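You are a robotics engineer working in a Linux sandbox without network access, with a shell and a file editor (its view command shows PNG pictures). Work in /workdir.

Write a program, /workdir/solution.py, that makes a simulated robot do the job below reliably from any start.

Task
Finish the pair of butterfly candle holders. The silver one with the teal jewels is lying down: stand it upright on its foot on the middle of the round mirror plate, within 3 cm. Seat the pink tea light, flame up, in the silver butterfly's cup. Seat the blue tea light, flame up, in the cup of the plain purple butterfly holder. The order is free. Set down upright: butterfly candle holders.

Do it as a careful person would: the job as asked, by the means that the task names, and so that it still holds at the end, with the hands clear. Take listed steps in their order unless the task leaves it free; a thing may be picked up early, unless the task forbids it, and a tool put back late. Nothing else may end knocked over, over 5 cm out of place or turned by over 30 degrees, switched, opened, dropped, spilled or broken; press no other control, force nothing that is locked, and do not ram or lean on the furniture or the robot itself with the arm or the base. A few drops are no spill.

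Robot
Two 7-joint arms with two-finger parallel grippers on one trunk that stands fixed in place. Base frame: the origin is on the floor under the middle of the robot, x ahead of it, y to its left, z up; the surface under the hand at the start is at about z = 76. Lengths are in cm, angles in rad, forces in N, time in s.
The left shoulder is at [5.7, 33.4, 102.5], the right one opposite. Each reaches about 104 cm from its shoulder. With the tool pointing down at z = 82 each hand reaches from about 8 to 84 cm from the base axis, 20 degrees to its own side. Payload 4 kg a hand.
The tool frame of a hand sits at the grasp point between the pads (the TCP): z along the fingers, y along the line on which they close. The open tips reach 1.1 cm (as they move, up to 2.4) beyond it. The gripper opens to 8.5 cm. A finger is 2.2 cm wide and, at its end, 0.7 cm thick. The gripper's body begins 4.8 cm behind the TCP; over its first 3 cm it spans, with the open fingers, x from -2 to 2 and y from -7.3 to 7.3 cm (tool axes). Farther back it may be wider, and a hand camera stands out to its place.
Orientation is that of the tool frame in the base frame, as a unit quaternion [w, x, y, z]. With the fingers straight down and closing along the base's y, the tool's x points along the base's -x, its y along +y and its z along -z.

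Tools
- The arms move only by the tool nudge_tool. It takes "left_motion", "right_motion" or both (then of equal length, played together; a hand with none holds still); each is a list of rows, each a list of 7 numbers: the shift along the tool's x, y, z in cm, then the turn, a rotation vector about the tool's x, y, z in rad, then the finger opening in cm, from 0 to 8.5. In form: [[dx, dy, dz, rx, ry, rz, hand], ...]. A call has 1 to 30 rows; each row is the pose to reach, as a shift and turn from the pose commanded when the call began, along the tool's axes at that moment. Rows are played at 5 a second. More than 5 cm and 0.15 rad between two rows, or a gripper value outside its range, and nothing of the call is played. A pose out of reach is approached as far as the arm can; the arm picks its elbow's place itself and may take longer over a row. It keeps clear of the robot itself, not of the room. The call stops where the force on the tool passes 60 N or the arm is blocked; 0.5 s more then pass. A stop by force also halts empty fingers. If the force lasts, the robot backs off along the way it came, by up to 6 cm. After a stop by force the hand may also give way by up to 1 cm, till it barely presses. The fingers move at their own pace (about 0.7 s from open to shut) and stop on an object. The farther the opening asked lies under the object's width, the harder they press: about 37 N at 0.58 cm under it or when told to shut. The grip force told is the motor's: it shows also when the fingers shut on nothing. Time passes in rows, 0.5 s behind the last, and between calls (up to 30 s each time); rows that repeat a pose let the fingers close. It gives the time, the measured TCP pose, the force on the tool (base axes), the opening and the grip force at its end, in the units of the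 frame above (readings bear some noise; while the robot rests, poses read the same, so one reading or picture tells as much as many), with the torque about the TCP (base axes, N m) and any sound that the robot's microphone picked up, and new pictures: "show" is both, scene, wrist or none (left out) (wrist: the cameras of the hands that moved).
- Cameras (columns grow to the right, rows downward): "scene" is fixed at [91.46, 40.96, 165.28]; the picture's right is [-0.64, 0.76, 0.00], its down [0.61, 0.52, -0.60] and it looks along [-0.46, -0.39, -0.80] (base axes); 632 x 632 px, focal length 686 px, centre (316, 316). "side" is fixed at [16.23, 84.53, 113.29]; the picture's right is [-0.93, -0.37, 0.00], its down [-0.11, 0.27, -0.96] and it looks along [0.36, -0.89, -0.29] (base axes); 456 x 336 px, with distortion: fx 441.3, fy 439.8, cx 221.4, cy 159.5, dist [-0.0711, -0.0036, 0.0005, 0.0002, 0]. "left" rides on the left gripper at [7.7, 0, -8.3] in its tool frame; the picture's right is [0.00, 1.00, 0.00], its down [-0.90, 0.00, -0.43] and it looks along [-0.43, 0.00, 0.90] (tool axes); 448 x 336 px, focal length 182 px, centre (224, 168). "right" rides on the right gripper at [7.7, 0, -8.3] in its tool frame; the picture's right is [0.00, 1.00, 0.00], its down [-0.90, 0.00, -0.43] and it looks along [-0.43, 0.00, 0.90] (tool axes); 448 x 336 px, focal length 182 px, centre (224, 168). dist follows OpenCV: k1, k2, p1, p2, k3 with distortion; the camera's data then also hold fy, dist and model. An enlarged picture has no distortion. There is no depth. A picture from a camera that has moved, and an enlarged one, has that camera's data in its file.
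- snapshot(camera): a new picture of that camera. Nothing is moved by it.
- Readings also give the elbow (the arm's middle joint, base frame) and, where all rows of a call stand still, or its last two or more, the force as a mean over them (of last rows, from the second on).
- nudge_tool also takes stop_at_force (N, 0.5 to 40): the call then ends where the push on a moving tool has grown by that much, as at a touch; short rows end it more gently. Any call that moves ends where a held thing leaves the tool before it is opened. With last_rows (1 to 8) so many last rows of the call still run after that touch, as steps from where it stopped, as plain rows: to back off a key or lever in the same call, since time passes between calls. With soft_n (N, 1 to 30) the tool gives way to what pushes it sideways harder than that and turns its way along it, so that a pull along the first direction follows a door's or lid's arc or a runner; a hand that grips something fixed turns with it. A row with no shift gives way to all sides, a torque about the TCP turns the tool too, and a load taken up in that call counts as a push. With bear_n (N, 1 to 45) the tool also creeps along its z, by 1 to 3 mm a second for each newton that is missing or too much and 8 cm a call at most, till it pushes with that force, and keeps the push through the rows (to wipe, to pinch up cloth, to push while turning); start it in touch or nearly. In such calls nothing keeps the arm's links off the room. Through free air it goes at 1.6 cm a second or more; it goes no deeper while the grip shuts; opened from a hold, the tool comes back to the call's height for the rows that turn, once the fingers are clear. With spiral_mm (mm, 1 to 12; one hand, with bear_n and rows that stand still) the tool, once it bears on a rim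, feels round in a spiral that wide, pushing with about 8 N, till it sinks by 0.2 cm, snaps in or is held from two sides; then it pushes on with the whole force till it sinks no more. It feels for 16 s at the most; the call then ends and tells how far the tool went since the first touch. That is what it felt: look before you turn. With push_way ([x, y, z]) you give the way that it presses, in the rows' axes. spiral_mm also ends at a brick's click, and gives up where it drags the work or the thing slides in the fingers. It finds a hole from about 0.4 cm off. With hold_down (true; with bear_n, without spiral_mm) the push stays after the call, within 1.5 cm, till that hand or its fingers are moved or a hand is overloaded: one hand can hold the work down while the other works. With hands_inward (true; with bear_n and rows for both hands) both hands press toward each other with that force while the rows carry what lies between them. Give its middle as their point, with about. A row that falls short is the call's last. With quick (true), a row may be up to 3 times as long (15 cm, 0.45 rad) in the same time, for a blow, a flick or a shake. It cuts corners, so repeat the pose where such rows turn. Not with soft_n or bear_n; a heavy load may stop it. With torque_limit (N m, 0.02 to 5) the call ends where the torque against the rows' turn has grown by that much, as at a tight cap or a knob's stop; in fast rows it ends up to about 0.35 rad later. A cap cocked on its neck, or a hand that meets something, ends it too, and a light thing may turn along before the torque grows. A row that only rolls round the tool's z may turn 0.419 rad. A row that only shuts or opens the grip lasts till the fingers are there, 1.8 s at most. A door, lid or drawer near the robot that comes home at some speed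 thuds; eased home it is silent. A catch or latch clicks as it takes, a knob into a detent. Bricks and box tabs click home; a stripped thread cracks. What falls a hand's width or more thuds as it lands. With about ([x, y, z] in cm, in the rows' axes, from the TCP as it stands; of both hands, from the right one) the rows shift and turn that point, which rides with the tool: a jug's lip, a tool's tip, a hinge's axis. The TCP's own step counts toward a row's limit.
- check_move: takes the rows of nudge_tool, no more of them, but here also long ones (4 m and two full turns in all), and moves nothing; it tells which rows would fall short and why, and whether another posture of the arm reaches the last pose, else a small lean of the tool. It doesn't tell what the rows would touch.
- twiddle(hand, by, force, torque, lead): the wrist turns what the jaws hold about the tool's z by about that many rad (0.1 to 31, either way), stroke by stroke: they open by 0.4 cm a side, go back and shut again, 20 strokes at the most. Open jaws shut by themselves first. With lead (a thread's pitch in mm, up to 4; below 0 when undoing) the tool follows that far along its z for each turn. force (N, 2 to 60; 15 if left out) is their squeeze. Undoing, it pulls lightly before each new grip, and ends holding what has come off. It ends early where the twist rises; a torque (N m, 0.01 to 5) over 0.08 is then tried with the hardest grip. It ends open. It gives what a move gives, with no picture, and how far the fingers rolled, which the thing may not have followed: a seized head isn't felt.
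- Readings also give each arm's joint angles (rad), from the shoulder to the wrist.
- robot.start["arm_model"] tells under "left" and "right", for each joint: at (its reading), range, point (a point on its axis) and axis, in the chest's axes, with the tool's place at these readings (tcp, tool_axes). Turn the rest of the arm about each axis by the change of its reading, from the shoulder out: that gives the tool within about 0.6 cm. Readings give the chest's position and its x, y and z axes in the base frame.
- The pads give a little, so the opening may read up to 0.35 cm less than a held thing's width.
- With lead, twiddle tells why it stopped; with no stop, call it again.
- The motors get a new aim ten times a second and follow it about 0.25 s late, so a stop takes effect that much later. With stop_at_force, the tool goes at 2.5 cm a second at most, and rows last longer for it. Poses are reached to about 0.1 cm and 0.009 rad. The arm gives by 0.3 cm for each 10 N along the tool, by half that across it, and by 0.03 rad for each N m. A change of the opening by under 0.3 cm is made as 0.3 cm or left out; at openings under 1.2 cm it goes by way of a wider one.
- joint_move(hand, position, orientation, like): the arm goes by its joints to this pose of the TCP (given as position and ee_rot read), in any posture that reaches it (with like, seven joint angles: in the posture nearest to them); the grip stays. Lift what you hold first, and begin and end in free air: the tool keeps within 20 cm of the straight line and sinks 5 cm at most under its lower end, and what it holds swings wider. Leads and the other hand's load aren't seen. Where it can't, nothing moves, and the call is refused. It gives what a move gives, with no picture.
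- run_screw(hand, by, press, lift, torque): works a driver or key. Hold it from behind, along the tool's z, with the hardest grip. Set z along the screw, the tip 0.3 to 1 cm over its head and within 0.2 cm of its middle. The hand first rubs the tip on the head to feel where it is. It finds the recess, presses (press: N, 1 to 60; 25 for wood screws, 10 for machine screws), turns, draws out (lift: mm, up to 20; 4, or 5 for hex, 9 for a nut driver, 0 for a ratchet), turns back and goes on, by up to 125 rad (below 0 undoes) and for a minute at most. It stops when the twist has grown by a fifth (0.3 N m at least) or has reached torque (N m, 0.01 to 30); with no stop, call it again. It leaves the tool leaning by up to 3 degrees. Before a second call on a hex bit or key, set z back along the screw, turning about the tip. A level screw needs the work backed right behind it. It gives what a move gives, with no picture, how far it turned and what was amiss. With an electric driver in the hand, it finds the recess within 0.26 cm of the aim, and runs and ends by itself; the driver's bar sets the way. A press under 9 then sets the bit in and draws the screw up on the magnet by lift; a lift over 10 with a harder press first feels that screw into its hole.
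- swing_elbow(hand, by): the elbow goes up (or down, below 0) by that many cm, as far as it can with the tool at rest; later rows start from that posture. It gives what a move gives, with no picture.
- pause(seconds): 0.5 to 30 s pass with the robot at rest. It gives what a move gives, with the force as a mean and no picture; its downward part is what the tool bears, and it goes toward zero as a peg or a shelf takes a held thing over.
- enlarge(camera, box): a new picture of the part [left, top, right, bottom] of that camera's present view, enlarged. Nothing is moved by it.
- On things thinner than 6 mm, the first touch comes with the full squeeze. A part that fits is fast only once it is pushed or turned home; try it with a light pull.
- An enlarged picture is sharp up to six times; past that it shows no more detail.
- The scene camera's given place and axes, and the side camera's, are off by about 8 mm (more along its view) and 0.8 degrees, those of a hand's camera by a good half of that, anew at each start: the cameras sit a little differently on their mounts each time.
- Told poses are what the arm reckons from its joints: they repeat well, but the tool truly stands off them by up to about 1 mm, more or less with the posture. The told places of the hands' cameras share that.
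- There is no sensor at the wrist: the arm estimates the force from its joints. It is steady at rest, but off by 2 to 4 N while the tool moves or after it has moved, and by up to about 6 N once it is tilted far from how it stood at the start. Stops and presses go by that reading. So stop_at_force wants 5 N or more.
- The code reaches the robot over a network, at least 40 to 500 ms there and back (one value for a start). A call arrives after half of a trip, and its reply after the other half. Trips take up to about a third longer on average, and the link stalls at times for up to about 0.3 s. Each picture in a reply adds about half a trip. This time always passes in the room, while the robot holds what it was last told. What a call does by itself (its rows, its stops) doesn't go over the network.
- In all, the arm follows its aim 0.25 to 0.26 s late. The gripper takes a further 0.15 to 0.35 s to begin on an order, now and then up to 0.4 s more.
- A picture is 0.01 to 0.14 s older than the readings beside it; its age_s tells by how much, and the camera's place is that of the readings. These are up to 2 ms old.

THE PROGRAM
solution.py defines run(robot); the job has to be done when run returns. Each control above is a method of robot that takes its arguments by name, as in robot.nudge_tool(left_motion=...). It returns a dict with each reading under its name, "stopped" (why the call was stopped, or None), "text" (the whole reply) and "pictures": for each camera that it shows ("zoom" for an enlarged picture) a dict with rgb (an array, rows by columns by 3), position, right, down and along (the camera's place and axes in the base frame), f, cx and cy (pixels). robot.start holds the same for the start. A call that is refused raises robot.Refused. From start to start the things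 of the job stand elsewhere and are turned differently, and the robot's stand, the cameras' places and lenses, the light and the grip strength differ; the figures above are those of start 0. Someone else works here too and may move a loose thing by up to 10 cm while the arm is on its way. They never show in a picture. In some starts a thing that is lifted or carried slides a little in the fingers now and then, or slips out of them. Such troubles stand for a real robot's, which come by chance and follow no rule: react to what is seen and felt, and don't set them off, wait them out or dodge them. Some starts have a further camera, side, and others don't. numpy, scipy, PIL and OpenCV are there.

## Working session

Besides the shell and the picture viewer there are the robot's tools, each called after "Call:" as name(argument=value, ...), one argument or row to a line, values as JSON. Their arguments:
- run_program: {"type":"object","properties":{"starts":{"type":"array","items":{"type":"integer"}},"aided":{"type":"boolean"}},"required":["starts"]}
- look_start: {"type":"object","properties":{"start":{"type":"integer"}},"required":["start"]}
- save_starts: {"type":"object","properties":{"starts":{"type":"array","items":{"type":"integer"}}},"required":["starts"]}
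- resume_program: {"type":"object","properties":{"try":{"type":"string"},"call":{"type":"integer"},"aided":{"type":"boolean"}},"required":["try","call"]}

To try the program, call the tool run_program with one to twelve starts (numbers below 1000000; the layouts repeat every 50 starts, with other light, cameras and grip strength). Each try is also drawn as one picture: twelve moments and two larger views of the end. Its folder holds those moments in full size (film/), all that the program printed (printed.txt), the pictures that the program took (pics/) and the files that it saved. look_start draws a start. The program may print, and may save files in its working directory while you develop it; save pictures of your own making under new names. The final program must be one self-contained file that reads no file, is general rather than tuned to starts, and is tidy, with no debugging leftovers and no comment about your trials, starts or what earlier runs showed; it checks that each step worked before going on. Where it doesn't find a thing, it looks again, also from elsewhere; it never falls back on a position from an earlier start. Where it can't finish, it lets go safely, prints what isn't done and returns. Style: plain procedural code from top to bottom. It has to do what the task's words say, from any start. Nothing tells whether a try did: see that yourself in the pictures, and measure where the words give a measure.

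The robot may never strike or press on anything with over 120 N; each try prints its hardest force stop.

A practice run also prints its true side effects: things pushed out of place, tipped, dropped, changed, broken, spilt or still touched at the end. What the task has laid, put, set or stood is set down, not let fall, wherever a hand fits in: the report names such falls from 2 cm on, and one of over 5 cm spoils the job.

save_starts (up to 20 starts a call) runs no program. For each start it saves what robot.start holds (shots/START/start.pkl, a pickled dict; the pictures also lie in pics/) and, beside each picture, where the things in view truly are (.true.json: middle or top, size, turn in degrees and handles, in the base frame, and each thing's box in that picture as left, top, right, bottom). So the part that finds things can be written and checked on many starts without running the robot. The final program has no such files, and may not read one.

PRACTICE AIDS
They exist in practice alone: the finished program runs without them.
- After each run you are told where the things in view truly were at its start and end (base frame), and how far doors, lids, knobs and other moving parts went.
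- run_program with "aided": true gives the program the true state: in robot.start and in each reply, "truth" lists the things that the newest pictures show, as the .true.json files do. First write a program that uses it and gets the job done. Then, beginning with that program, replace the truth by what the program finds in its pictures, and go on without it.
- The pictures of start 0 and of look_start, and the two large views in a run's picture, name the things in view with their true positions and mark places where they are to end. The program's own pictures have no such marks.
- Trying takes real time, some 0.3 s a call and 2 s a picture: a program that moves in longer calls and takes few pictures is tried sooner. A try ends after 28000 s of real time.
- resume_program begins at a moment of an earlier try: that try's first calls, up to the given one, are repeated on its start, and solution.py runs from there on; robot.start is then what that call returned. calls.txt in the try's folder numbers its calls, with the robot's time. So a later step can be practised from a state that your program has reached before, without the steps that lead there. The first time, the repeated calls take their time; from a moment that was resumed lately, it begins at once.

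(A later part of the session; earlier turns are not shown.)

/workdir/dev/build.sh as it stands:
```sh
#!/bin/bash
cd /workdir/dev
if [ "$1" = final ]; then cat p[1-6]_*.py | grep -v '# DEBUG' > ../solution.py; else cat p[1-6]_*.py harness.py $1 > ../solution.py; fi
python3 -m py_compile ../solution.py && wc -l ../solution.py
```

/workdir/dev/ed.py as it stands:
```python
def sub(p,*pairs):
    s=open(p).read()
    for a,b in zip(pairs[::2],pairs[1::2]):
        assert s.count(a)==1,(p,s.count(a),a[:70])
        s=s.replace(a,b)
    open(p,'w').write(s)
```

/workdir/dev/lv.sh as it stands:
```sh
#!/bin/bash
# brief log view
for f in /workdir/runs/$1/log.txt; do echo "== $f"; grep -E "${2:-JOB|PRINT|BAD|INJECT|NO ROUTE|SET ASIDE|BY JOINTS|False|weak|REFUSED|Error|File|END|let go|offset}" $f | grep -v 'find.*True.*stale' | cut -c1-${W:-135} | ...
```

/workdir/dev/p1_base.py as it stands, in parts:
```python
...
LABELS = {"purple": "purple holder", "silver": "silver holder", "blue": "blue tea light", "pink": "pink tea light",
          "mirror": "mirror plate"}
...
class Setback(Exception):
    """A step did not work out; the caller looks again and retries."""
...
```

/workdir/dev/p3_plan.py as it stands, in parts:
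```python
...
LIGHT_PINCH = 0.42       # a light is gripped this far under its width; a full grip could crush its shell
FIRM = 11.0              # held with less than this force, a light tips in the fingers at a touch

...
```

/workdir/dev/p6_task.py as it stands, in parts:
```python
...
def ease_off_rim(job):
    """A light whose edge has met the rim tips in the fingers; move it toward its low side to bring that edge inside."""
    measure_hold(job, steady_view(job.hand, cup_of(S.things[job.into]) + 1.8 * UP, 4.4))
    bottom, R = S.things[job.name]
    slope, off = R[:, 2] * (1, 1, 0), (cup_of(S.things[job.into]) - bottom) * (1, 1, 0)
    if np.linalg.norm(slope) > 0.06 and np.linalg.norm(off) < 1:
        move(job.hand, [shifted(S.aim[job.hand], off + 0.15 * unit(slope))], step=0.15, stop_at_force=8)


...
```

Call:
run_program(
  starts=[32,31,6],
  aided=true,
)

```text
start 32: the program ran to its end; ended at 272 s after 161 calls; force stops 0; side effects: none; picture: runs/021_start32/film.png
truly, at the start (base frame, cm): jewelled butterfly candle holder middle [77.9, 5.3, 77.8], turned 154.0 degrees; mirror candle plate top [47.9, -5.0, 76.3], turned -152.0 degrees; pink battery tea light middle [62.3, 29.1, 77.8], turned -86.0 degrees; tea light cup top [80.1, 9.7, 79.0], turned 154.0 degrees; blue battery tea light middle [56.4, 21.1, 77.8], turned -176.0 degrees; plain holder cup top [57.9, -26.0, 76.4], turned 45.0 degrees; mirror candle plate middle [47.9, -5.0, 76.1], turned -152.0 degrees; plain butterfly candle holder middle [58.4, -26.6, 81.4], turned 37.0 degrees; tweezers leg middle [72.0, 23.3, 76.4], turned to -0.0 degrees (shut 0.0, open 4.0); tweezers middle [72.7, 22.9, 76.5], turned 7.0 degrees; three-stone rhinestone strip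 middle [72.2, 16.2, 76.1], turned 121.0 degrees; seven-stone rhinestone strip middle [69.0, 34.1, 76.1], turned -86.0 degrees; three-stone rhinestone strip middle [72.6, 16.6, 76.1], turned 105.0 degrees; three-stone rhinestone strip middle [70.5, 10.2, 76.1], turned -144.0 degrees; three-stone rhinestone strip middle [72.5, 14.8, 76.1], turned 112.0 degrees; three-stone rhinestone strip middle [73.1, 16.8, 76.1], turned 108.0 degrees
truly, at the end (base frame, cm): jewelled butterfly candle holder middle [48.2, -5.0, 81.7], turned -15.0 degrees; mirror candle plate top [47.9, -5.0, 76.3], turned -152.0 degrees; pink battery tea light middle [48.4, -4.1, 78.5], turned -10.0 degrees; tea light cup top [48.4, -4.2, 76.7], turned -15.0 degrees; blue battery tea light middle [57.8, -26.1, 78.2], turned 131.0 degrees; plain holder cup top [57.9, -26.0, 76.4], turned 45.0 degrees; lamp arm middle [87.9, -41.1, 117.2], turned to 0.0 degrees (shut -60.0, open 60.0); glue gun switch middle [73.9, -33.6, 89.3], slid to 0.0 (shut 0.0, open 0.7); hot glue stick middle [71.9, -34.0, 87.3], turned 10.0 degrees; plain butterfly candle holder middle [58.4, -26.6, 81.4], turned 37.0 degrees
truly, parts that move: tweezers leg turns from 0 (shut) to 4 (open) degrees: -0 at the start, -0 to -0 on the way, -0 at the end; glue gun switch slides from 0 (shut) to 7 (open) mm: 0 at the start, 0 to 0 on the way, 0 at the end; glue gun trigger slides from 0 (shut) to 8 (open) mm: -0 at the start, -0 to -0 on the way, -0 at the end; lamp arm turns from -60 (shut) to 60 (open) degrees: 0 at the start, 0 to 0 on the way, 0 at the end
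Done: the silver holder stands on the mirror and both tea lights are seated.

start 31: the program ran to its end; ended at 641 s after 359 calls; force stops 0; side effects: none; picture: runs/021_start31/film.png
truly, at the start (base frame, cm): jewelled butterfly candle holder middle [82.9, 5.3, 77.8], turned 154.0 degrees; mirror candle plate top [57.2, 0.4, 76.3], turned -171.0 degrees; pink battery tea light middle [61.6, 35.1, 77.8], turned -11.0 degrees; tea light cup top [85.1, 9.7, 79.0], turned 154.0 degrees; blue battery tea light middle [58.6, 25.5, 77.8], turned -53.0 degrees; plain holder cup top [57.1, -48.6, 76.4], turned 133.0 degrees; mirror candle plate middle [57.2, 0.4, 76.1], turned -171.0 degrees; tweezers leg middle [77.0, 23.4, 76.4], turned to -0.0 degrees (shut 0.0, open 4.0); tweezers middle [77.7, 22.9, 76.5], turned 7.0 degrees; wax gem picker middle [79.0, 26.5, 76.3], turned -4.0 degrees; spare rhinestone sheet middle [79.0, 34.5, 76.0], turned -86.0 degrees; large rhinestone sheet middle [81.5, 15.0, 76.0], turned -72.0 degrees; hot glue stick middle [76.9, -34.0, 87.3], turned 10.0 degrees; glue gun switch middle [78.9, -33.6, 89.3], slid to 0.0 (shut 0.0, open 0.7); plain butterfly candle holder middle [57.8, -48.1, 81.4], turned 125.0 degrees; hot glue stick middle [76.7, -17.3, 76.5], turned 123.0 degrees
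truly, at the end (base frame, cm): jewelled butterfly candle holder middle [57.7, 0.5, 81.7], turned -121.0 degrees; mirror candle plate top [57.2, 0.4, 76.3], turned -171.0 degrees; pink battery tea light middle [58.5, 0.2, 78.5], turned -79.0 degrees; tea light cup top [58.4, 0.1, 76.7], turned -121.0 degrees; blue battery tea light middle [57.1, -48.5, 78.2], turned 159.0 degrees; plain holder cup top [57.1, -48.6, 76.4], turned 133.0 degrees; glue gun switch middle [78.9, -33.6, 89.3], slid to 0.0 (shut 0.0, open 0.7); hot glue stick middle [76.9, -34.0, 87.3], turned 10.0 degrees; lamp arm middle [92.9, -41.1, 117.2], turned to 0.0 degrees (shut -60.0, open 60.0)
truly, parts that move: tweezers leg turns from 0 (shut) to 4 (open) degrees: -0 at the start, -0 to -0 on the way, -0 at the end; glue gun switch slides from 0 (shut) to 7 (open) mm: 0 at the start, 0 to 0 on the way, 0 at the end; lamp arm turns from -60 (shut) to 60 (open) degrees: 0 at the start, 0 to 0 on the way, 0 at the end; glue gun trigger slides from 0 (shut) to 8 (open) mm: -0 at the start, -0 to -0 on the way, -0 at the end
Setback: the pink tea light has slid in the fingers
Done: the silver holder stands on the mirror and both tea lights are seated.

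start 6: the program ran to its end; ended at 343 s after 202 calls; force stops 0; side effects: none; picture: runs/021_start6/film.png
truly, at the start (base frame, cm): jewelled butterfly candle holder middle [72.9, 10.3, 77.8], turned 154.0 degrees; mirror candle plate top [55.1, 0.2, 76.3], turned -93.0 degrees; pink battery tea light middle [53.1, 11.6, 77.8], turned -120.0 degrees; tea light cup top [75.1, 14.7, 79.0], turned 154.0 degrees; blue battery tea light middle [45.7, 33.7, 77.8], turned -134.0 degrees; plain holder cup top [41.1, -23.5, 76.4], turned -142.0 degrees; plain butterfly candle holder middle [40.7, -22.8, 81.4], turned -150.0 degrees; mirror candle plate middle [55.1, 0.2, 76.1], turned -93.0 degrees; hot glue stick middle [66.9, -29.0, 87.3], turned 10.0 degrees; glue gun switch middle [68.9, -28.6, 89.3], slid to 0.0 (shut 0.0, open 0.7); seven-stone rhinestone strip middle [64.0, 39.1, 76.1], turned -86.0 degrees; tweezers leg middle [67.0, 28.3, 76.4], turned to -0.0 degrees (shut 0.0, open 4.0); tweezers middle [67.7, 27.9, 76.5], turned 7.0 degrees; seven-stone rhinestone strip middle [66.0, 39.3, 76.1], turned -86.0 degrees; wax gem picker middle [69.0, 31.5, 76.3], turned -4.0 degrees; hot glue stick middle [66.7, -12.3, 76.5], turned 123.0 degrees
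truly, at the end (base frame, cm): jewelled butterfly candle holder middle [55.1, -0.3, 81.7], turned -120.0 degrees; mirror candle plate top [55.1, 0.2, 76.3], turned -93.0 degrees; pink battery tea light middle [55.9, -0.7, 78.5], turned 162.0 degrees; tea light cup top [55.8, -0.7, 76.7], turned -120.0 degrees; blue battery tea light middle [41.2, -23.4, 78.2], turned -162.0 degrees; plain holder cup top [41.1, -23.5, 76.4], turned -142.0 degrees; lamp arm middle [82.9, -36.1, 117.2], turned to 0.0 degrees (shut -60.0, open 60.0); glue gun switch middle [68.9, -28.6, 89.3], slid to 0.0 (shut 0.0, open 0.7); hot glue stick middle [66.9, -29.0, 87.3], turned 10.0 degrees; glue gun trigger middle [70.8, -28.3, 83.8], slid to -0.0 (shut 0.0, open 0.8); cordless glue gun middle [72.6, -28.0, 82.5], turned 10.0 degrees
truly, parts that move: glue gun switch slides from 0 (shut) to 7 (open) mm: 0 at the start, 0 to 0 on the way, 0 at the end; tweezers leg turns from 0 (shut) to 4 (open) degrees: -0 at the start, -0 to -0 on the way, -0 at the end; glue gun trigger slides from 0 (shut) to 8 (open) mm: -0 at the start, -0 to -0 on the way, -0 at the end; lamp arm turns from -60 (shut) to 60 (open) degrees: 0 at the start, 0 to 0 on the way, 0 at the end
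Setback: the right arm stopped: stopped in row 13 (right hand): the held thing left the tool; the commanded pose is now the measured one
Done: the silver holder stands on the mirror and both tea lights are seated.
```

```bash
cd /workdir && W=150 dev/lv.sh '021*' 'JOB|PRINT|INJECT|NO ROUTE|SET ASIDE|BY JOINTS|False|weak|REFUSED|Error|File|END|let go|hold|stop'
```

```text
== /workdir/runs/021_start31/log.txt
   8   find silver False 0.00
  24 JOB blue left into None score 1.00 chain 1.00 cost 0.00 goal [ 54.06 -15.    76.  ] 90 cpu 29
  90     hold blue #15 gap 3.72 11.6 [0.07 0.01 0.4 ] [-0.15  2.4   0.  ] err [ 0.1   0.01 -0.05] 3.8deg
  94     stop left stopped in row 9 (left hand): the force on the tool changed by as much as was asked; the c [ 54.09 -15.07  79.27] [-0.2, -0.6, 1.4]
  94   let go at [-0.04 -0.07 -0.03] stopped in row 9 (left hand): the force on the tool changed by as much as was asked; the commanded pose now lies 
 118 JOB blue right into purple score 1.00 chain 0.99 cost 0.00 goal [ 57.18 -48.5   76.35] -55 cpu 36
 173   INJECTED MISS -0.27
 174     hold blue #27 gap 3.69 11.8 [0.21 0.   0.67] [-0.    2.44 -0.  ] err [-0.03 -0.12 -0.04] 4.4deg
 178     hold blue #28 gap 3.69 11.7 [0.2  0.   0.71] [ 0.02  2.76 -0.02] err [ 0.01 -0.03 -0.02] 4.7deg
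 182     stop right stopped in row 6 (right hand): the force on the tool changed by as much as was asked; the  [ 57.08 -48.63  81.33] [1.9, -2.4, 1.1]
 184     hold blue #29 gap 3.69 11.9 [0.16 0.01 0.71] [-0.11  1.18  0.03] err [-0.06 -0.02 -0.09] 2.3deg
 190     hold blue #30 gap 3.69 11.5 [0.1  0.01 0.76] [-0.19  0.46  0.06] err [ 0.01 -0.02 -0.02] 1.3deg
 190   let go at [-0.07  0.02  0.36] None
 209 JOB silver right into None score 0.80 chain 0.65 cost 0.00 goal [57.42  0.72 76.24] -30 cpu 48
 270     hold silver #42 gap 7.35 31.0 [0.08 0.   0.08] [ 0.09 -0.11 -0.09] err [ 0.05 -0.07 -0.03] 0.3deg
 274     stop right stopped in row 7 (right hand): the force on the tool changed by as much as was asked; the  [55.84  1.6  79.56] [1.4, -4.6, 0.3]
 274   let go at [-0.01 -0.03  0.13] stopped in row 7 (right hand): the force on the tool changed by as much as was asked; the commanded pose now lies
 291 JOB pink left into silver score 1.00 chain 0.75 cost 0.00 goal [58.08  0.3  76.77] -30 cpu 62
 341   INJECTED MISS 0.27
 342     hold pink #54 gap 3.69 11.5 [0.34 0.01 0.78] [-0.08  4.23  0.02] err [ 0.19 -0.07  0.03] 8.1deg BAD
 346     hold pink #55 gap 3.69 11.7 [ 0.33 -0.    0.79] [ 0.16  4.25 -0.1 ] err [ 0.17 -0.07 -0.04] 7.7deg BAD
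 350     stop left stopped in row 8 (left hand): the force on the tool changed by as much as was asked; the c [58.66  0.02 81.64] [0.6, 0.1, -0.4]
 352     hold pink #56 gap 3.69 11.4 [0.51 0.02 0.73] [-0.42 10.36  0.25] err [ 0.28 -0.2  -0.06] 20.1deg BAD
 355   SET ASIDE
 364     hold pink #57 gap 3.69 11.5 [0.48 0.01 0.77] [-0.31 10.09  0.18] err [ 0.1  -0.07 -0.04] 0.1deg
 368     stop left stopped in row 8 (left hand): the force on the tool changed by as much as was asked; the c [54.78 17.59 79.62] [0.4, 0.6, -0.3]
 368   let go at [ 0.03 -0.01 -0.02] stopped in row 8 (left hand): the force on the tool changed by as much as was asked; the commanded pose now lies 
 373 PRINT Setback: the pink tea light has slid in the fingers
 388 JOB pink left into silver score 1.00 chain 0.87 cost 0.00 goal [58.41  0.45 76.7 ] 31 cpu 74
 439     hold pink #71 gap 3.69 13.6 [0.19 0.   0.45] [-0.04 -0.62  0.01] err [ 0.07 -0.09 -0.07] 1.1deg
 443     hold pink #72 gap 3.69 14.0 [0.2  0.   0.44] [-0.05 -0.57  0.01] err [ 0.06 -0.   -0.07] 0.5deg
 449     hold pink #73 gap 3.69 14.1 [-0.27  0.02  0.35] [ -0.63 -20.27  -0.04] err [-0.15 -0.13  0.02] 25.5deg BAD
 451   let go at [ 0.98 -0.54  0.72] None
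 474 JOB pink right into None score 0.82 chain 0.67 cost 0.21 goal [ 54.06 -15.    76.  ] 90 cpu 84
 525     hold pink #85 gap 3.72 11.7 [-0.26  0.06  0.48] [ -2.27 -21.69   0.56] err [-0.19 -0.14  0.  ] 28.2deg BAD
 529     stop right stopped in row 7 (right hand): the force on the tool changed by as much as was asked; the  [ 54.06 -15.11  79.43] [0.3, -1.9, 2.2]
 529   let go at [ 0.   -0.03  0.06] stopped in row 7 (right hand): the force on the tool changed by as much as was asked; the commanded pose now lies
 553 JOB pink right into silver score 1.00 chain 0.85 cost 0.00 goal [58.49  0.07 76.65] -151 cpu 91
 598     hold pink #97 gap 3.75 14.6 [ 0.08 -0.   -0.11] [ 0.09 -0.15 -0.03] err [ 0.06 -0.08 -0.05] 0.2deg
 603     hold pink #98 gap 3.75 13.8 [ 0.08 -0.   -0.12] [ 0.01 -0.14 -0.  ] err [ 0.08 -0.04  0.03] 0.4deg
 607     stop right stopped in row 6 (right hand): the force on the tool changed by as much as was asked; the  [59.   -0.07 80.74] [1.2, -1.9, 1.0]
 609     hold pink #99 gap 3.75 14.7 [ 0.14 -0.   -0.14] [ 0.04  3.62 -0.01] err [ 0.1  -0.05 -0.02] 7.3deg BAD
 615     hold pink #100 gap 3.75 14.6 [ 0.13  0.   -0.13] [ 0.02  3.53 -0.01] err [ 0.12 -0.1   0.01] 5.7deg
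 620     hold pink #101 gap 3.75 14.2 [ 0.11 -0.01 -0.12] [ 0.2   3.24 -0.06] err [ 0.12  0.   -0.07] 5.7deg
 620   let go at [-0.11  0.04  1.05] None
 641 PRINT Done: the silver holder stands on the mirror and both tea lights are seated.
 641 END cpu 96
== /workdir/runs/021_start32/log.txt
   8 JOB blue right into purple score 1.00 chain 0.98 cost 0.00 goal [ 58.13 -25.86  76.37] 37 cpu 16
  68   INJECTED MISS 0.27
  69     hold blue #13 gap 3.77 18.9 [ 0.01  0.01 -0.02] [-0.26 -0.34  0.1 ] err [0.02 0.03 0.04] 0.5deg
  74     hold blue #14 gap 3.77 18.6 [ 0.02  0.   -0.04] [-0.19 -0.2   0.08] err [-0.09  0.08  0.03] 0.5deg
  78     stop right stopped in row 6 (right hand): the force on the tool changed by as much as was asked; the  [ 57.53 -25.38  80.55] [-2.2, -0.2, 0.8
  80     hold blue #15 gap 3.77 18.2 [ 0.03 -0.   -0.03] [-0.09  0.41  0.05] err [-0.07  0.06  0.04] 0.4deg
  86     hold blue #16 gap 3.77 19.0 [ 0.    0.   -0.03] [-0.19 -0.06  0.08] err [-0.    0.12  0.03] 0.3deg
  86   let go at [0.01 0.06 0.92] None
 104 JOB silver right into None score 0.78 chain 0.78 cost 0.00 goal [48.14 -4.96 76.2 ] 75 cpu 24
 158     hold silver #28 gap 7.34 19.4 [0.08 0.04 0.03] [-0.54 -0.2  -0.13] err [-0.04  0.01  0.06] 0.7deg
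 163     stop right stopped in row 7 (right hand): the force on the tool changed by as much as was asked; the  [47.75 -6.57 79.59] [-3.1, -2.2, 0.2]
 163   let go at [0.08 0.11 0.22] stopped in row 7 (right hand): the force on the tool changed by as much as was asked; the commanded pose now lies on
 181 JOB pink left into silver score 1.00 chain 0.90 cost 0.00 goal [48.29 -4.22 76.71] 164 cpu 32
 232   INJECTED MISS -0.27
 233     hold pink #40 gap 3.77 18.9 [ 0.06 -0.   -0.05] [-0.09 -0.05  0.04] err [-0.04  0.04 -0.01] 0.1deg
 237     hold pink #41 gap 3.77 18.8 [ 0.06  0.   -0.04] [-0.12  0.04  0.05] err [ 0.03  0.04 -0.03] 0.6deg
 242     stop left stopped in row 6 (left hand): the force on the tool changed by as much as was asked; the c [48.53 -3.98 80.84] [-0.1, 0.5, 1.3]
 244     hold pink #42 gap 3.77 19.0 [ 0.05  0.01 -0.04] [-0.2  -0.27  0.06] err [-0.02  0.02 -0.02] 0.3deg
 249     hold pink #43 gap 3.77 19.0 [ 0.07 -0.   -0.06] [-0.1  -0.15  0.05] err [-0.05  0.11  0.01] 0.1deg
 249   let go at [0.02 0.06 0.96] None
 271 PRINT Done: the silver holder stands on the mirror and both tea lights are seated.
 271 END cpu 37
== /workdir/runs/021_start6/log.txt
  12 JOB blue right into purple score 0.75 chain 0.43 cost 0.00 goal [ 41.24 -23.67  76.38] -180 cpu 25
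  77     stop right stopped in row 13 (right hand): the held thing left the tool; the commanded pose is now th [50.79 19.01 84.37] [0.1, -2.1, 0.3]
  85 PRINT Setback: the right arm stopped: stopped in row 13 (right hand): the held thing left the tool; the commanded pose is now the measured one
  98 JOB blue right into purple score 1.00 chain 0.87 cost 0.01 goal [ 41.24 -23.67  76.38] 120 cpu 32
 146   INJECTED MISS -0.27
 147     hold blue #26 gap 3.72 15.3 [-0.02  0.    0.02] [-0.11 -0.09  0.04] err [-0.01  0.03 -0.  ] 0.0deg
 151     hold blue #27 gap 3.72 16.1 [-0.01  0.    0.01] [-0.15 -0.08  0.05] err [-0.02 -0.03 -0.01] 0.0deg
 156     stop right stopped in row 5 (right hand): the force on the tool changed by as much as was asked; the  [ 41.16 -23.68  80.59] [1.2, -0.9, 0.9]
 158     hold blue #28 gap 3.72 16.0 [-0.02  0.    0.02] [-0.18 -0.35  0.06] err [-0.01  0.03 -0.08] 0.3deg
 163     hold blue #29 gap 3.72 16.1 [-0.04  0.01  0.03] [-0.19 -0.6   0.05] err [-0.04  0.05 -0.05] 0.5deg
 163   let go at [0.03 0.04 0.88] None
 183 JOB silver right into None score 0.81 chain 0.81 cost 0.00 goal [55.05 -0.04 76.28] -30 cpu 42
 231     hold silver #41 gap 7.35 20.8 [ 0.11 -0.02  0.1 ] [ 0.25 -0.05 -0.07] err [0.07 0.16 0.05] 0.6deg
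 236     stop right stopped in row 7 (right hand): the force on the tool changed by as much as was asked; the  [53.51  0.83 79.57] [1.1, -2.0, 2.7]
 236   let go at [ 0.06 -0.04  0.12] stopped in row 7 (right hand): the force on the tool changed by as much as was asked; the commanded pose now lies
 256 JOB pink left into silver score 1.00 chain 0.88 cost 0.00 goal [55.78 -0.41 76.73] 0 cpu 53
 302   INJECTED MISS 0.27
 303     hold pink #53 gap 3.75 15.8 [ 0.02  0.   -0.08] [ 0.03 -0.13 -0.02] err [-0.01 -0.03  0.03] 1.0deg
 308     hold pink #54 gap 3.75 15.7 [ 0.03  0.01 -0.08] [ 0.04 -0.06 -0.03] err [ 0.11 -0.1   0.11] 0.3deg
 312     stop left stopped in row 6 (left hand): the force on the tool changed by as much as was asked; the c [56.52 -1.12 80.88] [-0.9, 2.4, 0.4]
 314     hold pink #55 gap 3.75 15.6 [ 0.03  0.01 -0.09] [-0.02  0.14 -0.02] err [ 0.04 -0.1   0.07] 0.9deg
 319     hold pink #56 gap 3.72 15.2 [ 0.06  0.   -0.1 ] [ 0.21  0.4  -0.08] err [ 0.06 -0.08 -0.  ] 0.6deg
 319   let go at [0.06 0.01 0.99] None
 342 PRINT Done: the silver holder stands on the mirror and both tea lights are seated.
 342 END cpu 58
```

```bash
cd /workdir && ls runs/016_start17 runs/017_start18 | head -20; cat runs/016_start17/printed.txt | head -40; cat runs/017_start18/printed.txt | head -40; for d in runs/01[2-5]*; do echo -n "$d: "; grep -E "hold (blue|pink|silver)" $d/log.txt | awk '{k=$3; if(!(k in s)){s[k]=1; printf "%s %s %s | ",k,$6,$7}} END{print ""}'; done | tail -12
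```

```text
runs/016_start17:
calls.txt
film
film.png
printed.txt
solution.py

runs/017_start18:
calls.txt
film
film.png
printed.txt
solution.py
left 3.90: 3.92 0N (3.92 0N); 3.80: 3.84 0N (3.84 0N); 3.75: 3.76 1N (3.76 1N); 3.70: 3.76 3N (3.76 3N); 3.65: 3.76 4N (3.76 3N); 3.60: 3.76 4N (3.76 4N); 3.50: 3.76 6N (3.76 7N); 3.40: 3.76 10N (3.76 10N); 3.30: 3.76 15N (3.76 14N); 3.20: 3.72 18N (3.72 19N); 3.00: 3.72 26N (3.72 26N); 0.00: 3.32 38N (3.25 38N); 0.00: 3.25 39N (3.25 38N); 3.70: 3.69 0N (3.69 0N); 3.60: 3.60 0N (3.60 0N)
right 3.90: 3.92 0N (3.92 0N); 3.80: 3.84 0N (3.84 0N); 3.75: 3.72 0N (3.72 0N); 3.70: 3.72 0N (3.72 0N); 3.65: 3.72 2N (3.72 2N); 3.60: 3.72 3N (3.72 4N); 3.50: 3.72 6N (3.72 6N); 3.40: 3.67 13N (3.67 14N); 3.30: 3.67 19N (3.67 19N); 3.20: 3.67 22N (3.67 22N); 3.00: 3.67 34N (3.67 34N); 0.00: 3.67 36N (3.67 35N); 0.00: 3.67 36N (3.67 36N); 3.70: 3.72 2N (3.72 1N); 3.60: 3.72 3N (3.72 3N)
runs/013_start6: blue 3.69 [-0.02 | silver 7.35 [-0.11 | 
runs/013_start8: silver 7.36 [-0.05 | pink 3.76 [-0.1 | 
runs/014_start12: 
runs/014_start14: 
runs/014_start15: silver 7.37 [ | pink 3.67 [-0.12 | 
runs/014_start16: blue 3.72 [ | silver 7.36 [ | 
runs/015_start17: blue 3.52 [-0.63 | silver 7.36 [-0.07 | pink 3.52 [-0.18 | 
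runs/015_start18: blue 3.67 [-0.04 | silver 7.36 [-0.01 | pink 3.76 [-0.04 | 
runs/015_start19: blue 3.77 [-0.03 | silver 7.36 [ | pink 3.74 [-0.09 | 
runs/015_start20: blue 3.72 [-0.02 | silver 7.37 [0.05 | pink 3.67 [-0.11 | 
runs/015_start6: blue 3.69 [-0.02 | silver 7.35 [ | pink 3.72 [-0.08 | 
runs/015_start8: blue 3.73 [-0.12 | silver 7.27 [0. | pink 3.73 [ | 
```

```bash
cd /workdir/dev && python3 - <<'EOF'
from ed import sub
sub('p3_plan.py','FIRM = 11.0  ','FIRM = 13.0  ')
sub('p6_task.py','''    if np.linalg.norm(slope) > 0.06 and np.linalg.norm(off) < 1:
''','''    if np.linalg.norm(slope) > 0.22 or np.linalg.norm(off) > 0.7:
        raise Setback(f"the {LABELS[job.name]} has tipped on the rim")
    if np.linalg.norm(slope) > 0.06:
''')
EOF
./build.sh
```

```text
1565 ../solution.py
```

Call:
run_program(
  starts=[34,35,36,37,38,39,40,41],
  aided=true,
)

```text
start 34: the program ran to its end; ended at 321 s after 152 calls; force stops 0; side effects: none; picture: runs/022_start34/film.png
truly, at the start (base frame, cm): jewelled butterfly candle holder middle [72.9, 5.3, 77.8], turned 154.0 degrees; mirror candle plate top [47.9, 0.2, 76.3], turned 62.0 degrees; pink battery tea light middle [57.5, 32.8, 77.8], turned 62.0 degrees; tea light cup top [75.1, 9.7, 79.0], turned 154.0 degrees; blue battery tea light middle [45.7, 33.3, 77.8], turned -106.0 degrees; plain holder cup top [42.0, -36.4, 76.4], turned -58.0 degrees; hot glue stick middle [66.9, -34.0, 87.3], turned 10.0 degrees; hot glue stick middle [66.7, -17.3, 76.5], turned 123.0 degrees; glue gun trigger middle [70.8, -33.3, 83.8], slid to -0.0 (shut 0.0, open 0.8); hot glue stick middle [67.7, -16.6, 76.5], turned 128.0 degrees; cordless glue gun middle [72.6, -33.0, 82.5],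 turned 10.0 degrees; plain butterfly candle holder middle [41.3, -36.7, 81.4], turned -66.0 degrees; mirror candle plate middle [47.9, 0.2, 76.1], turned 62.0 degrees; silicone glue mat middle [71.7, -29.4, 76.1], turned -88.0 degrees; seven-stone rhinestone strip middle [64.0, 34.1, 76.1], turned -86.0 degrees; seven-stone rhinestone strip middle [66.0, 34.3, 76.1], turned -86.0 degrees
truly, at the end (base frame, cm): jewelled butterfly candle holder middle [48.3, -0.1, 81.7], turned -90.0 degrees; mirror candle plate top [47.9, 0.2, 76.3], turned 62.0 degrees; pink battery tea light middle [49.1, 0.0, 78.5], turned 61.0 degrees; tea light cup top [49.1, -0.1, 76.7], turned -90.0 degrees; blue battery tea light middle [42.1, -36.3, 78.2], turned 57.0 degrees; plain holder cup top [42.0, -36.4, 76.4], turned -58.0 degrees; lamp arm middle [82.9, -41.1, 117.2], turned to 0.0 degrees (shut -60.0, open 60.0); hot glue stick middle [66.9, -34.0, 87.3], turned 10.0 degrees; glue gun trigger middle [70.8, -33.3, 83.8], slid to -0.0 (shut 0.0, open 0.8); cordless glue gun middle [72.6, -33.0, 82.5], turned 10.0 degrees
truly, parts that move: glue gun trigger slides from 0 (shut) to 8 (open) mm: -0 at the start, -0 to -0 on the way, -0 at the end; lamp arm turns from -60 (shut) to 60 (open) degrees: 0 at the start, 0 to 0 on the way, 0 at the end; tweezers leg turns from 0 (shut) to 4 (open) degrees: -0 at the start, -0 to -0 on the way, -0 at the end; glue gun switch slides from 0 (shut) to 7 (open) mm: 0 at the start, 0 to 0 on the way, 0 at the end
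Done: the silver holder stands on the mirror and both tea lights are seated.

start 35: the program ran to its end; ended at 317 s after 151 calls; force stops 0; side effects: none; picture: runs/022_start35/film.png
truly, at the start (base frame, cm): jewelled butterfly candle holder middle [77.9, 0.3, 77.8], turned 154.0 degrees; mirror candle plate top [53.0, -15.6, 76.3], turned 176.0 degrees; pink battery tea light middle [49.0, -0.1, 77.8], turned -51.0 degrees; tea light cup top [80.1, 4.7, 79.0], turned 154.0 degrees; blue battery tea light middle [63.7, -1.1, 77.8], turned -16.0 degrees; plain holder cup top [56.0, -41.1, 76.4], turned 154.0 degrees; plain butterfly candle holder middle [56.5, -40.4, 81.4], turned 146.0 degrees; hot glue stick middle [71.9, -39.0, 87.3], turned 10.0 degrees; mirror candle plate middle [53.0, -15.6, 76.1], turned 176.0 degrees; glue gun switch middle [73.9, -38.6, 89.3], slid to 0.0 (shut 0.0, open 0.7); glue gun trigger middle [75.8, -38.3, 83.8], slid to -0.0 (shut 0.0, open 0.8); cordless glue gun middle [77.6, -38.0, 82.5], turned 10.0 degrees; hot glue stick middle [71.7, -22.3, 76.5], turned 123.0 degrees; hot glue stick middle [72.7, -21.6, 76.5], turned 128.0 degrees; silicone glue mat middle [76.7, -34.4, 76.1], turned -88.0 degrees; tweezers leg middle [72.0, 18.3, 76.4], turned to -0.0 degrees (shut 0.0, open 4.0)
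truly, at the end (base frame, cm): jewelled butterfly candle holder middle [52.9, -15.6, 81.7], turned -150.0 degrees; mirror candle plate top [53.0, -15.6, 76.3], turned 176.0 degrees; pink battery tea light middle [53.3, -16.3, 78.5], turned -112.0 degrees; tea light cup top [53.3, -16.2, 76.7], turned -150.0 degrees; blue battery tea light middle [56.0, -41.1, 78.2], turned 131.0 degrees; plain holder cup top [56.0, -41.1, 76.4], turned 154.0 degrees; lamp arm middle [87.9, -46.1, 117.2], turned to 0.0 degrees (shut -60.0, open 60.0); glue gun switch middle [73.9, -38.6, 89.3], slid to 0.0 (shut 0.0, open 0.7); hot glue stick middle [71.9, -39.0, 87.3], turned 10.0 degrees
truly, parts that move: glue gun switch slides from 0 (shut) to 7 (open) mm: 0 at the start, 0 to 0 on the way, 0 at the end; glue gun trigger slides from 0 (shut) to 8 (open) mm: -0 at the start, -0 to -0 on the way, -0 at the end; tweezers leg turns from 0 (shut) to 4 (open) degrees: -0 at the start, -0 to -0 on the way, -0 at the end; lamp arm turns from -60 (shut) to 60 (open) degrees: 0 at the start, 0 to 0 on the way, 0 at the end
Done: the silver holder stands on the mirror and both tea lights are seated.

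start 36: the program ran to its end; ended at 343 s after 191 calls; force stops 0; side effects: none; picture: runs/022_start36/film.png
truly, at the start (base frame, cm): jewelled butterfly candle holder middle [77.9, 5.3, 77.8], turned 154.0 degrees; mirror candle plate top [51.8, -2.7, 76.3], turned -63.0 degrees; pink battery tea light middle [44.3, 9.8, 77.8], turned -13.0 degrees; tea light cup top [80.1, 9.7, 79.0], turned 154.0 degrees; blue battery tea light middle [64.1, 6.1, 77.8], turned -79.0 degrees; plain holder cup top [55.7, -35.5, 76.4], turned -73.0 degrees; tweezers middle [72.7, 22.9, 76.5], turned 7.0 degrees; tweezers leg middle [72.0, 23.3, 76.4], turned to -0.0 degrees (shut 0.0, open 4.0); three-stone rhinestone strip middle [72.2, 16.2, 76.1], turned 121.0 degrees; three-stone rhinestone strip middle [70.5, 10.2, 76.1], turned -144.0 degrees; mirror candle plate middle [51.8, -2.7, 76.1], turned -63.0 degrees; three-stone rhinestone strip middle [72.6, 16.6, 76.1], turned 105.0 degrees; three-stone rhinestone strip middle [72.5, 14.8, 76.1], turned 112.0 degrees; three-stone rhinestone strip middle [73.1, 16.8, 76.1], turned 108.0 degrees; three-stone rhinestone strip middle [73.1, 15.1, 76.1], turned 109.0 degrees; three-stone rhinestone strip middle [73.8, 16.5, 76.1], turned 107.0 degrees
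truly, at the end (base frame, cm): jewelled butterfly candle holder middle [51.8, -2.8, 81.7], turned -105.0 degrees; mirror candle plate top [51.8, -2.7, 76.3], turned -63.0 degrees; pink battery tea light middle [52.5, -3.0, 78.5], turned -26.0 degrees; tea light cup top [52.5, -3.0, 76.7], turned -105.0 degrees; blue battery tea light middle [55.6, -35.5, 78.2], turned 140.0 degrees; plain holder cup top [55.7, -35.5, 76.4], turned -73.0 degrees; lamp arm middle [87.9, -41.1, 117.2], turned to 0.0 degrees (shut -60.0, open 60.0); glue gun switch middle [73.9, -33.6, 89.3], slid to 0.0 (shut 0.0, open 0.7); hot glue stick middle [71.9, -34.0, 87.3], turned 10.0 degrees; plain butterfly candle holder middle [54.9, -35.6, 81.4], turned -81.0 degrees
truly, parts that move: tweezers leg turns from 0 (shut) to 4 (open) degrees: -0 at the start, -0 to -0 on the way, -0 at the end; glue gun switch slides from 0 (shut) to 7 (open) mm: 0 at the start, 0 to 0 on the way, 0 at the end; glue gun trigger slides from 0 (shut) to 8 (open) mm: -0 at the start, -0 to -0 on the way, -0 at the end; lamp arm turns from -60 (shut) to 60 (open) degrees: 0 at the start, 0 to 0 on the way, 0 at the end
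Could not set it aside: no clear way to carry the silver holder
Setback: the silver holder is not held right
Done: the silver holder stands on the mirror and both tea lights are seated.

start 37: the program ran to its end; ended at 346 s after 183 calls; force stops 0; side effects: none; picture: runs/022_start37/film.png
truly, at the start (base frame, cm): jewelled butterfly candle holder middle [77.9, 0.3, 77.8], turned 154.0 degrees; mirror candle plate top [53.4, -13.7, 76.3], turned -84.0 degrees; pink battery tea light middle [54.2, 26.5, 77.8], turned 16.0 degrees; tea light cup top [80.1, 4.7, 79.0], turned 154.0 degrees; blue battery tea light middle [49.5, -0.9, 77.8], turned 71.0 degrees; plain holder cup top [50.0, -52.6, 76.4], turned 59.0 degrees; hot glue stick middle [71.9, -39.0, 87.3], turned 10.0 degrees; mirror candle plate middle [53.4, -13.7, 76.1], turned -84.0 degrees; plain butterfly candle holder middle [50.6, -53.1, 81.4], turned 51.0 degrees; glue gun trigger middle [75.8, -38.3, 83.8], slid to -0.0 (shut 0.0, open 0.8); cordless glue gun middle [77.6, -38.0, 82.5], turned 10.0 degrees; tweezers middle [72.7, 17.9, 76.5], turned 7.0 degrees; tweezers leg middle [72.0, 18.3, 76.4], turned to -0.0 degrees (shut 0.0, open 4.0); hot glue stick middle [71.7, -22.3, 76.5], turned 123.0 degrees; four-stone rhinestone strip middle [73.1, 8.0, 76.1], turned 106.0 degrees; hot glue stick middle [72.7, -21.6, 76.5], turned 128.0 degrees
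truly, at the end (base frame, cm): jewelled butterfly candle holder middle [53.2, -13.8, 81.7], turned 15.0 degrees; mirror candle plate top [53.4, -13.7, 76.3], turned -84.0 degrees; pink battery tea light middle [53.1, -13.0, 78.5], turned 4.0 degrees; tea light cup top [53.0, -13.0, 76.7], turned 15.0 degrees; blue battery tea light middle [49.8, -52.5, 78.2], turned -141.0 degrees; plain holder cup top [49.9, -52.5, 76.4], turned 59.0 degrees; lamp arm middle [87.9, -46.1, 117.2], turned to 0.0 degrees (shut -60.0, open 60.0); hot glue stick middle [71.9, -39.0, 87.3], turned 10.0 degrees
truly, parts that move: glue gun trigger slides from 0 (shut) to 8 (open) mm: -0 at the start, -0 to -0 on the way, -0 at the end; tweezers leg turns from 0 (shut) to 4 (open) degrees: -0 at the start, -0 to -0 on the way, -0 at the end; lamp arm turns from -60 (shut) to 60 (open) degrees: 0 at the start, 0 to 0 on the way, 0 at the end
Setback: the pink tea light is not where it was
Done: the silver holder stands on the mirror and both tea lights are seated.

start 38: the program ran to its end; ended at 284 s after 155 calls; force stops 0; side effects: none; picture: runs/022_start38/film.png
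truly, at the start (base frame, cm): jewelled butterfly candle holder middle [72.9, 10.3, 77.8], turned 154.0 degrees; mirror candle plate top [41.0, 12.9, 76.3], turned 115.0 degrees; pink battery tea light middle [44.1, 30.3, 77.8], turned 167.0 degrees; tea light cup top [75.1, 14.7, 79.0], turned 154.0 degrees; blue battery tea light middle [50.5, 41.4, 77.8], turned -16.0 degrees; plain holder cup top [41.3, -16.2, 76.4], turned 125.0 degrees; plain butterfly candle holder middle [42.0, -15.8, 81.4], turned 117.0 degrees; gift card middle [65.5, 59.0, 76.0], turned -87.0 degrees; mirror candle plate middle [41.0, 12.9, 76.1], turned 115.0 degrees; seven-stone rhinestone strip middle [64.0, 39.1, 76.1], turned -86.0 degrees; seven-stone rhinestone strip middle [66.0, 39.3, 76.1], turned -86.0 degrees; teaspoon middle [70.0, 48.0, 76.7], turned -2.0 degrees; seven-stone rhinestone strip middle [68.0, 39.4, 76.1], turned -86.0 degrees; spare rhinestone sheet middle [69.0, 39.5, 76.0], turned -86.0 degrees; seven-stone rhinestone strip middle [70.0, 39.6, 76.1], turned -86.0 degrees; seven-stone rhinestone strip middle [72.0, 39.7, 76.1], turned -86.0 degrees
truly, at the end (base frame, cm): jewelled butterfly candle holder middle [41.3, 13.1, 81.7], turned 45.0 degrees; mirror candle plate top [41.0, 12.9, 76.3], turned 115.0 degrees; pink battery tea light middle [40.7, 13.7, 78.5], turned 124.0 degrees; tea light cup top [40.7, 13.7, 76.7], turned 45.0 degrees; blue battery tea light middle [41.2, -16.1, 78.2], turned 128.0 degrees; plain holder cup top [41.3, -16.2, 76.4], turned 125.0 degrees; lamp arm middle [82.9, -36.1, 117.2], turned to 0.0 degrees (shut -60.0, open 60.0); glue gun switch middle [68.9, -28.6, 89.3], slid to 0.0 (shut 0.0, open 0.7); hot glue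 stick middle [66.9, -29.0, 87.3], turned 10.0 degrees; glue gun trigger middle [70.8, -28.3, 83.8], slid to -0.0 (shut 0.0, open 0.8); cordless glue gun middle [72.6, -28.0, 82.5], turned 10.0 degrees
truly, parts that move: lamp arm turns from -60 (shut) to 60 (open) degrees: 0 at the start, 0 to 0 on the way, 0 at the end; glue gun switch slides from 0 (shut) to 7 (open) mm: 0 at the start, 0 to 0 on the way, 0 at the end; glue gun trigger slides from 0 (shut) to 8 (open) mm: -0 at the start, -0 to -0 on the way, -0 at the end; tweezers leg turns from 0 (shut) to 4 (open) degrees: -0 at the start, -0 to -0 on the way, -0 at the end
Done: the silver holder stands on the mirror and both tea lights are seated.

start 39: the program ran to its end; ended at 283 s after 149 calls; force stops 0; side effects: none; picture: runs/022_start39/film.png
truly, at the start (base frame, cm): jewelled butterfly candle holder middle [72.9, 0.3, 77.8], turned 154.0 degrees; mirror candle plate top [45.3, -3.5, 76.3], turned 178.0 degrees; pink battery tea light middle [47.1, -13.8, 77.8], turned 31.0 degrees; tea light cup top [75.1, 4.7, 79.0], turned 154.0 degrees; blue battery tea light middle [38.9, 16.6, 77.8], turned -122.0 degrees; plain holder cup top [48.4, -32.9, 76.4], turned 81.0 degrees; plain butterfly candle holder middle [49.2, -33.1, 81.4], turned 73.0 degrees; hot glue stick middle [66.9, -39.0, 87.3], turned 10.0 degrees; glue gun switch middle [68.9, -38.6, 89.3], slid to 0.0 (shut 0.0, open 0.7); hot glue stick middle [66.7, -22.3, 76.5], turned 123.0 degrees; hot glue stick middle [67.7, -21.6, 76.5], turned 128.0 degrees; glue gun trigger middle [70.8, -38.3, 83.8], slid to -0.0 (shut 0.0, open 0.8); cordless glue gun middle [72.6, -38.0, 82.5], turned 10.0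 degrees; mirror candle plate middle [45.3, -3.5, 76.1], turned 178.0 degrees; silicone glue mat middle [71.7, -34.4, 76.1], turned -88.0 degrees; tweezers leg middle [67.0, 18.3, 76.4], turned to -0.0 degrees (shut 0.0, open 4.0)
truly, at the end (base frame, cm): jewelled butterfly candle holder middle [45.3, -3.4, 81.7], turned -150.0 degrees; mirror candle plate top [45.3, -3.5, 76.3], turned 178.0 degrees; pink battery tea light middle [45.7, -4.1, 78.5], turned -27.0 degrees; tea light cup top [45.7, -4.1, 76.7], turned -150.0 degrees; blue battery tea light middle [48.5, -32.9, 78.2], turned 39.0 degrees; plain holder cup top [48.4, -32.9, 76.4], turned 81.0 degrees; lamp arm middle [82.9, -46.1, 117.2], turned to 0.0 degrees (shut -60.0, open 60.0); glue gun switch middle [68.9, -38.6, 89.3], slid to 0.0 (shut 0.0, open 0.7); hot glue stick middle [66.9, -39.0, 87.3], turned 10.0 degrees; glue gun trigger middle [70.8, -38.3, 83.8], slid to -0.0 (shut 0.0, open 0.8); plain butterfly candle holder middle [49.2, -33.1, 81.4], turned 73.0 degrees
truly, parts that move: glue gun switch slides from 0 (shut) to 7 (open) mm: 0 at the start, 0 to 0 on the way, 0 at the end; glue gun trigger slides from 0 (shut) to 8 (open) mm: -0 at the start, -0 to -0 on the way, -0 at the end; tweezers leg turns from 0 (shut) to 4 (open) degrees: -0 at the start, -0 to -0 on the way, -0 at the end; lamp arm turns from -60 (shut) to 60 (open) degrees: 0 at the start, 0 to 0 on the way, 0 at the end
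Done: the silver holder stands on the mirror and both tea lights are seated.

start 40: the program ran to its end; ended at 301 s after 146 calls; force stops 0; side effects: none; picture: runs/022_start40/film.png
truly, at the start (base frame, cm): jewelled butterfly candle holder middle [72.9, 5.3, 77.8], turned 154.0 degrees; mirror candle plate top [44.2, -5.5, 76.3], turned 151.0 degrees; pink battery tea light middle [41.5, 10.6, 77.8], turned -66.0 degrees; tea light cup top [75.1, 9.7, 79.0], turned 154.0 degrees; blue battery tea light middle [52.5, 21.8, 77.8], turned -25.0 degrees; plain holder cup top [47.4, -47.6, 76.4], turned -14.0 degrees; glue gun switch middle [68.9, -33.6, 89.3], slid to 0.0 (shut 0.0, open 0.7); hot glue stick middle [66.9, -34.0, 87.3], turned 10.0 degrees; glue gun trigger middle [70.8, -33.3, 83.8], slid to -0.0 (shut 0.0, open 0.8); cordless glue gun middle [72.6, -33.0, 82.5], turned 10.0 degrees; hot glue stick middle [66.7, -17.3, 76.5], turned 123.0 degrees; mirror candle plate middle [44.2, -5.5, 76.1], turned 151.0 degrees; hot glue stick middle [67.7, -16.6, 76.5], turned 128.0 degrees; silicone glue mat middle [71.7, -29.4, 76.1], turned -88.0 degrees; plain butterfly candle holder middle [47.1, -48.3, 81.4], turned -22.0 degrees; lamp arm middle [82.9, -41.1, 117.2], turned to 0.0 degrees (shut -60.0, open 60.0)
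truly, at the end (base frame, cm): jewelled butterfly candle holder middle [44.1, -5.5, 81.7], turned 0.0 degrees; mirror candle plate top [44.2, -5.5, 76.3], turned 151.0 degrees; pink battery tea light middle [44.1, -4.6, 78.5], turned 24.0 degrees; tea light cup top [44.1, -4.7, 76.7], turned 0.0 degrees; blue battery tea light middle [47.4, -47.5, 78.2], turned -105.0 degrees; plain holder cup top [47.4, -47.6, 76.4], turned -14.0 degrees; lamp arm middle [82.9, -41.1, 117.2], turned to 0.0 degrees (shut -60.0, open 60.0); glue gun switch middle [68.9, -33.6, 89.3], slid to 0.0 (shut 0.0, open 0.7); hot glue stick middle [66.9, -34.0, 87.3], turned 10.0 degrees; glue gun trigger middle [70.8, -33.3, 83.8], slid to -0.0 (shut 0.0, open 0.8); cordless glue gun middle [72.6, -33.0, 82.5], turned 10.0 degrees
truly, parts that move: glue gun switch slides from 0 (shut) to 7 (open) mm: 0 at the start, 0 to 0 on the way, 0 at the end; glue gun trigger slides from 0 (shut) to 8 (open) mm: -0 at the start, -0 to -0 on the way, -0 at the end; lamp arm turns from -60 (shut) to 60 (open) degrees: 0 at the start, 0 to 0 on the way, 0 at the end; tweezers leg turns from 0 (shut) to 4 (open) degrees: -0 at the start, -0 to -0 on the way, -0 at the end
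Done: the silver holder stands on the mirror and both tea lights are seated.

start 41: the program ran to its end; ended at 257 s after 155 calls; force stops 0; side effects: none; picture: runs/022_start41/film.png
truly, at the start (base frame, cm): jewelled butterfly candle holder middle [72.9, 5.3, 77.8], turned 154.0 degrees; mirror candle plate top [47.8, -4.1, 76.3], turned 107.0 degrees; pink battery tea light middle [54.8, 8.0, 77.8], turned 146.0 degrees; tea light cup top [75.1, 9.7, 79.0], turned 154.0 degrees; blue battery tea light middle [37.4, 32.1, 77.8], turned -53.0 degrees; plain holder cup top [47.0, -30.2, 76.4], turned -34.0 degrees; hot glue stick middle [66.9, -34.0, 87.3], turned 10.0 degrees; plain butterfly candle holder middle [46.5, -30.8, 81.4], turned -42.0 degrees; mirror candle plate middle [47.8, -4.1, 76.1], turned 107.0 degrees; hot glue stick middle [66.7, -17.3, 76.5], turned 123.0 degrees; hot glue stick middle [67.7, -16.6, 76.5], turned 128.0 degrees; glue gun trigger middle [70.8, -33.3, 83.8], slid to -0.0 (shut 0.0, open 0.8); cordless glue gun middle [72.6, -33.0, 82.5], turned 10.0 degrees; silicone glue mat middle [71.7, -29.4, 76.1], turned -88.0 degrees; three-stone rhinestone strip middle [65.5, 10.2, 76.1], turned -144.0 degrees; four-stone rhinestone strip middle [68.7, 11.0, 76.1], turned 106.0 degrees
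truly, at the end (base frame, cm): jewelled butterfly candle holder middle [47.6, -4.0, 81.7], turned -150.0 degrees; mirror candle plate top [47.8, -4.1, 76.3], turned 107.0 degrees; pink battery tea light middle [48.0, -4.6, 78.5], turned -65.0 degrees; tea light cup top [48.0, -4.7, 76.7], turned -150.0 degrees; blue battery tea light middle [47.0, -30.2, 78.2], turned 172.0 degrees; plain holder cup top [47.0, -30.2, 76.4], turned -34.0 degrees; lamp arm middle [82.9, -41.1, 117.2], turned to 0.0 degrees (shut -60.0, open 60.0); hot glue stick middle [66.9, -34.0, 87.3], turned 10.0 degrees; glue gun trigger middle [70.8, -33.3, 83.8], slid to -0.0 (shut 0.0, open 0.8); cordless glue gun middle [72.6, -33.0, 82.5], turned 10.0 degrees; plain butterfly candle holder middle [46.5, -30.8, 81.4], turned -42.0 degrees
truly, parts that move: glue gun trigger slides from 0 (shut) to 8 (open) mm: -0 at the start, -0 to -0 on the way, -0 at the end; lamp arm turns from -60 (shut) to 60 (open) degrees: 0 at the start, 0 to 0 on the way, 0 at the end; tweezers leg turns from 0 (shut) to 4 (open) degrees: -0 at the start, -0 to -0 on the way, -0 at the end; glue gun switch slides from 0 (shut) to 7 (open) mm: 0 at the start, 0 to 0 on the way, 0 at the end
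Done: the silver holder stands on the mirror and both tea lights are seated.
```

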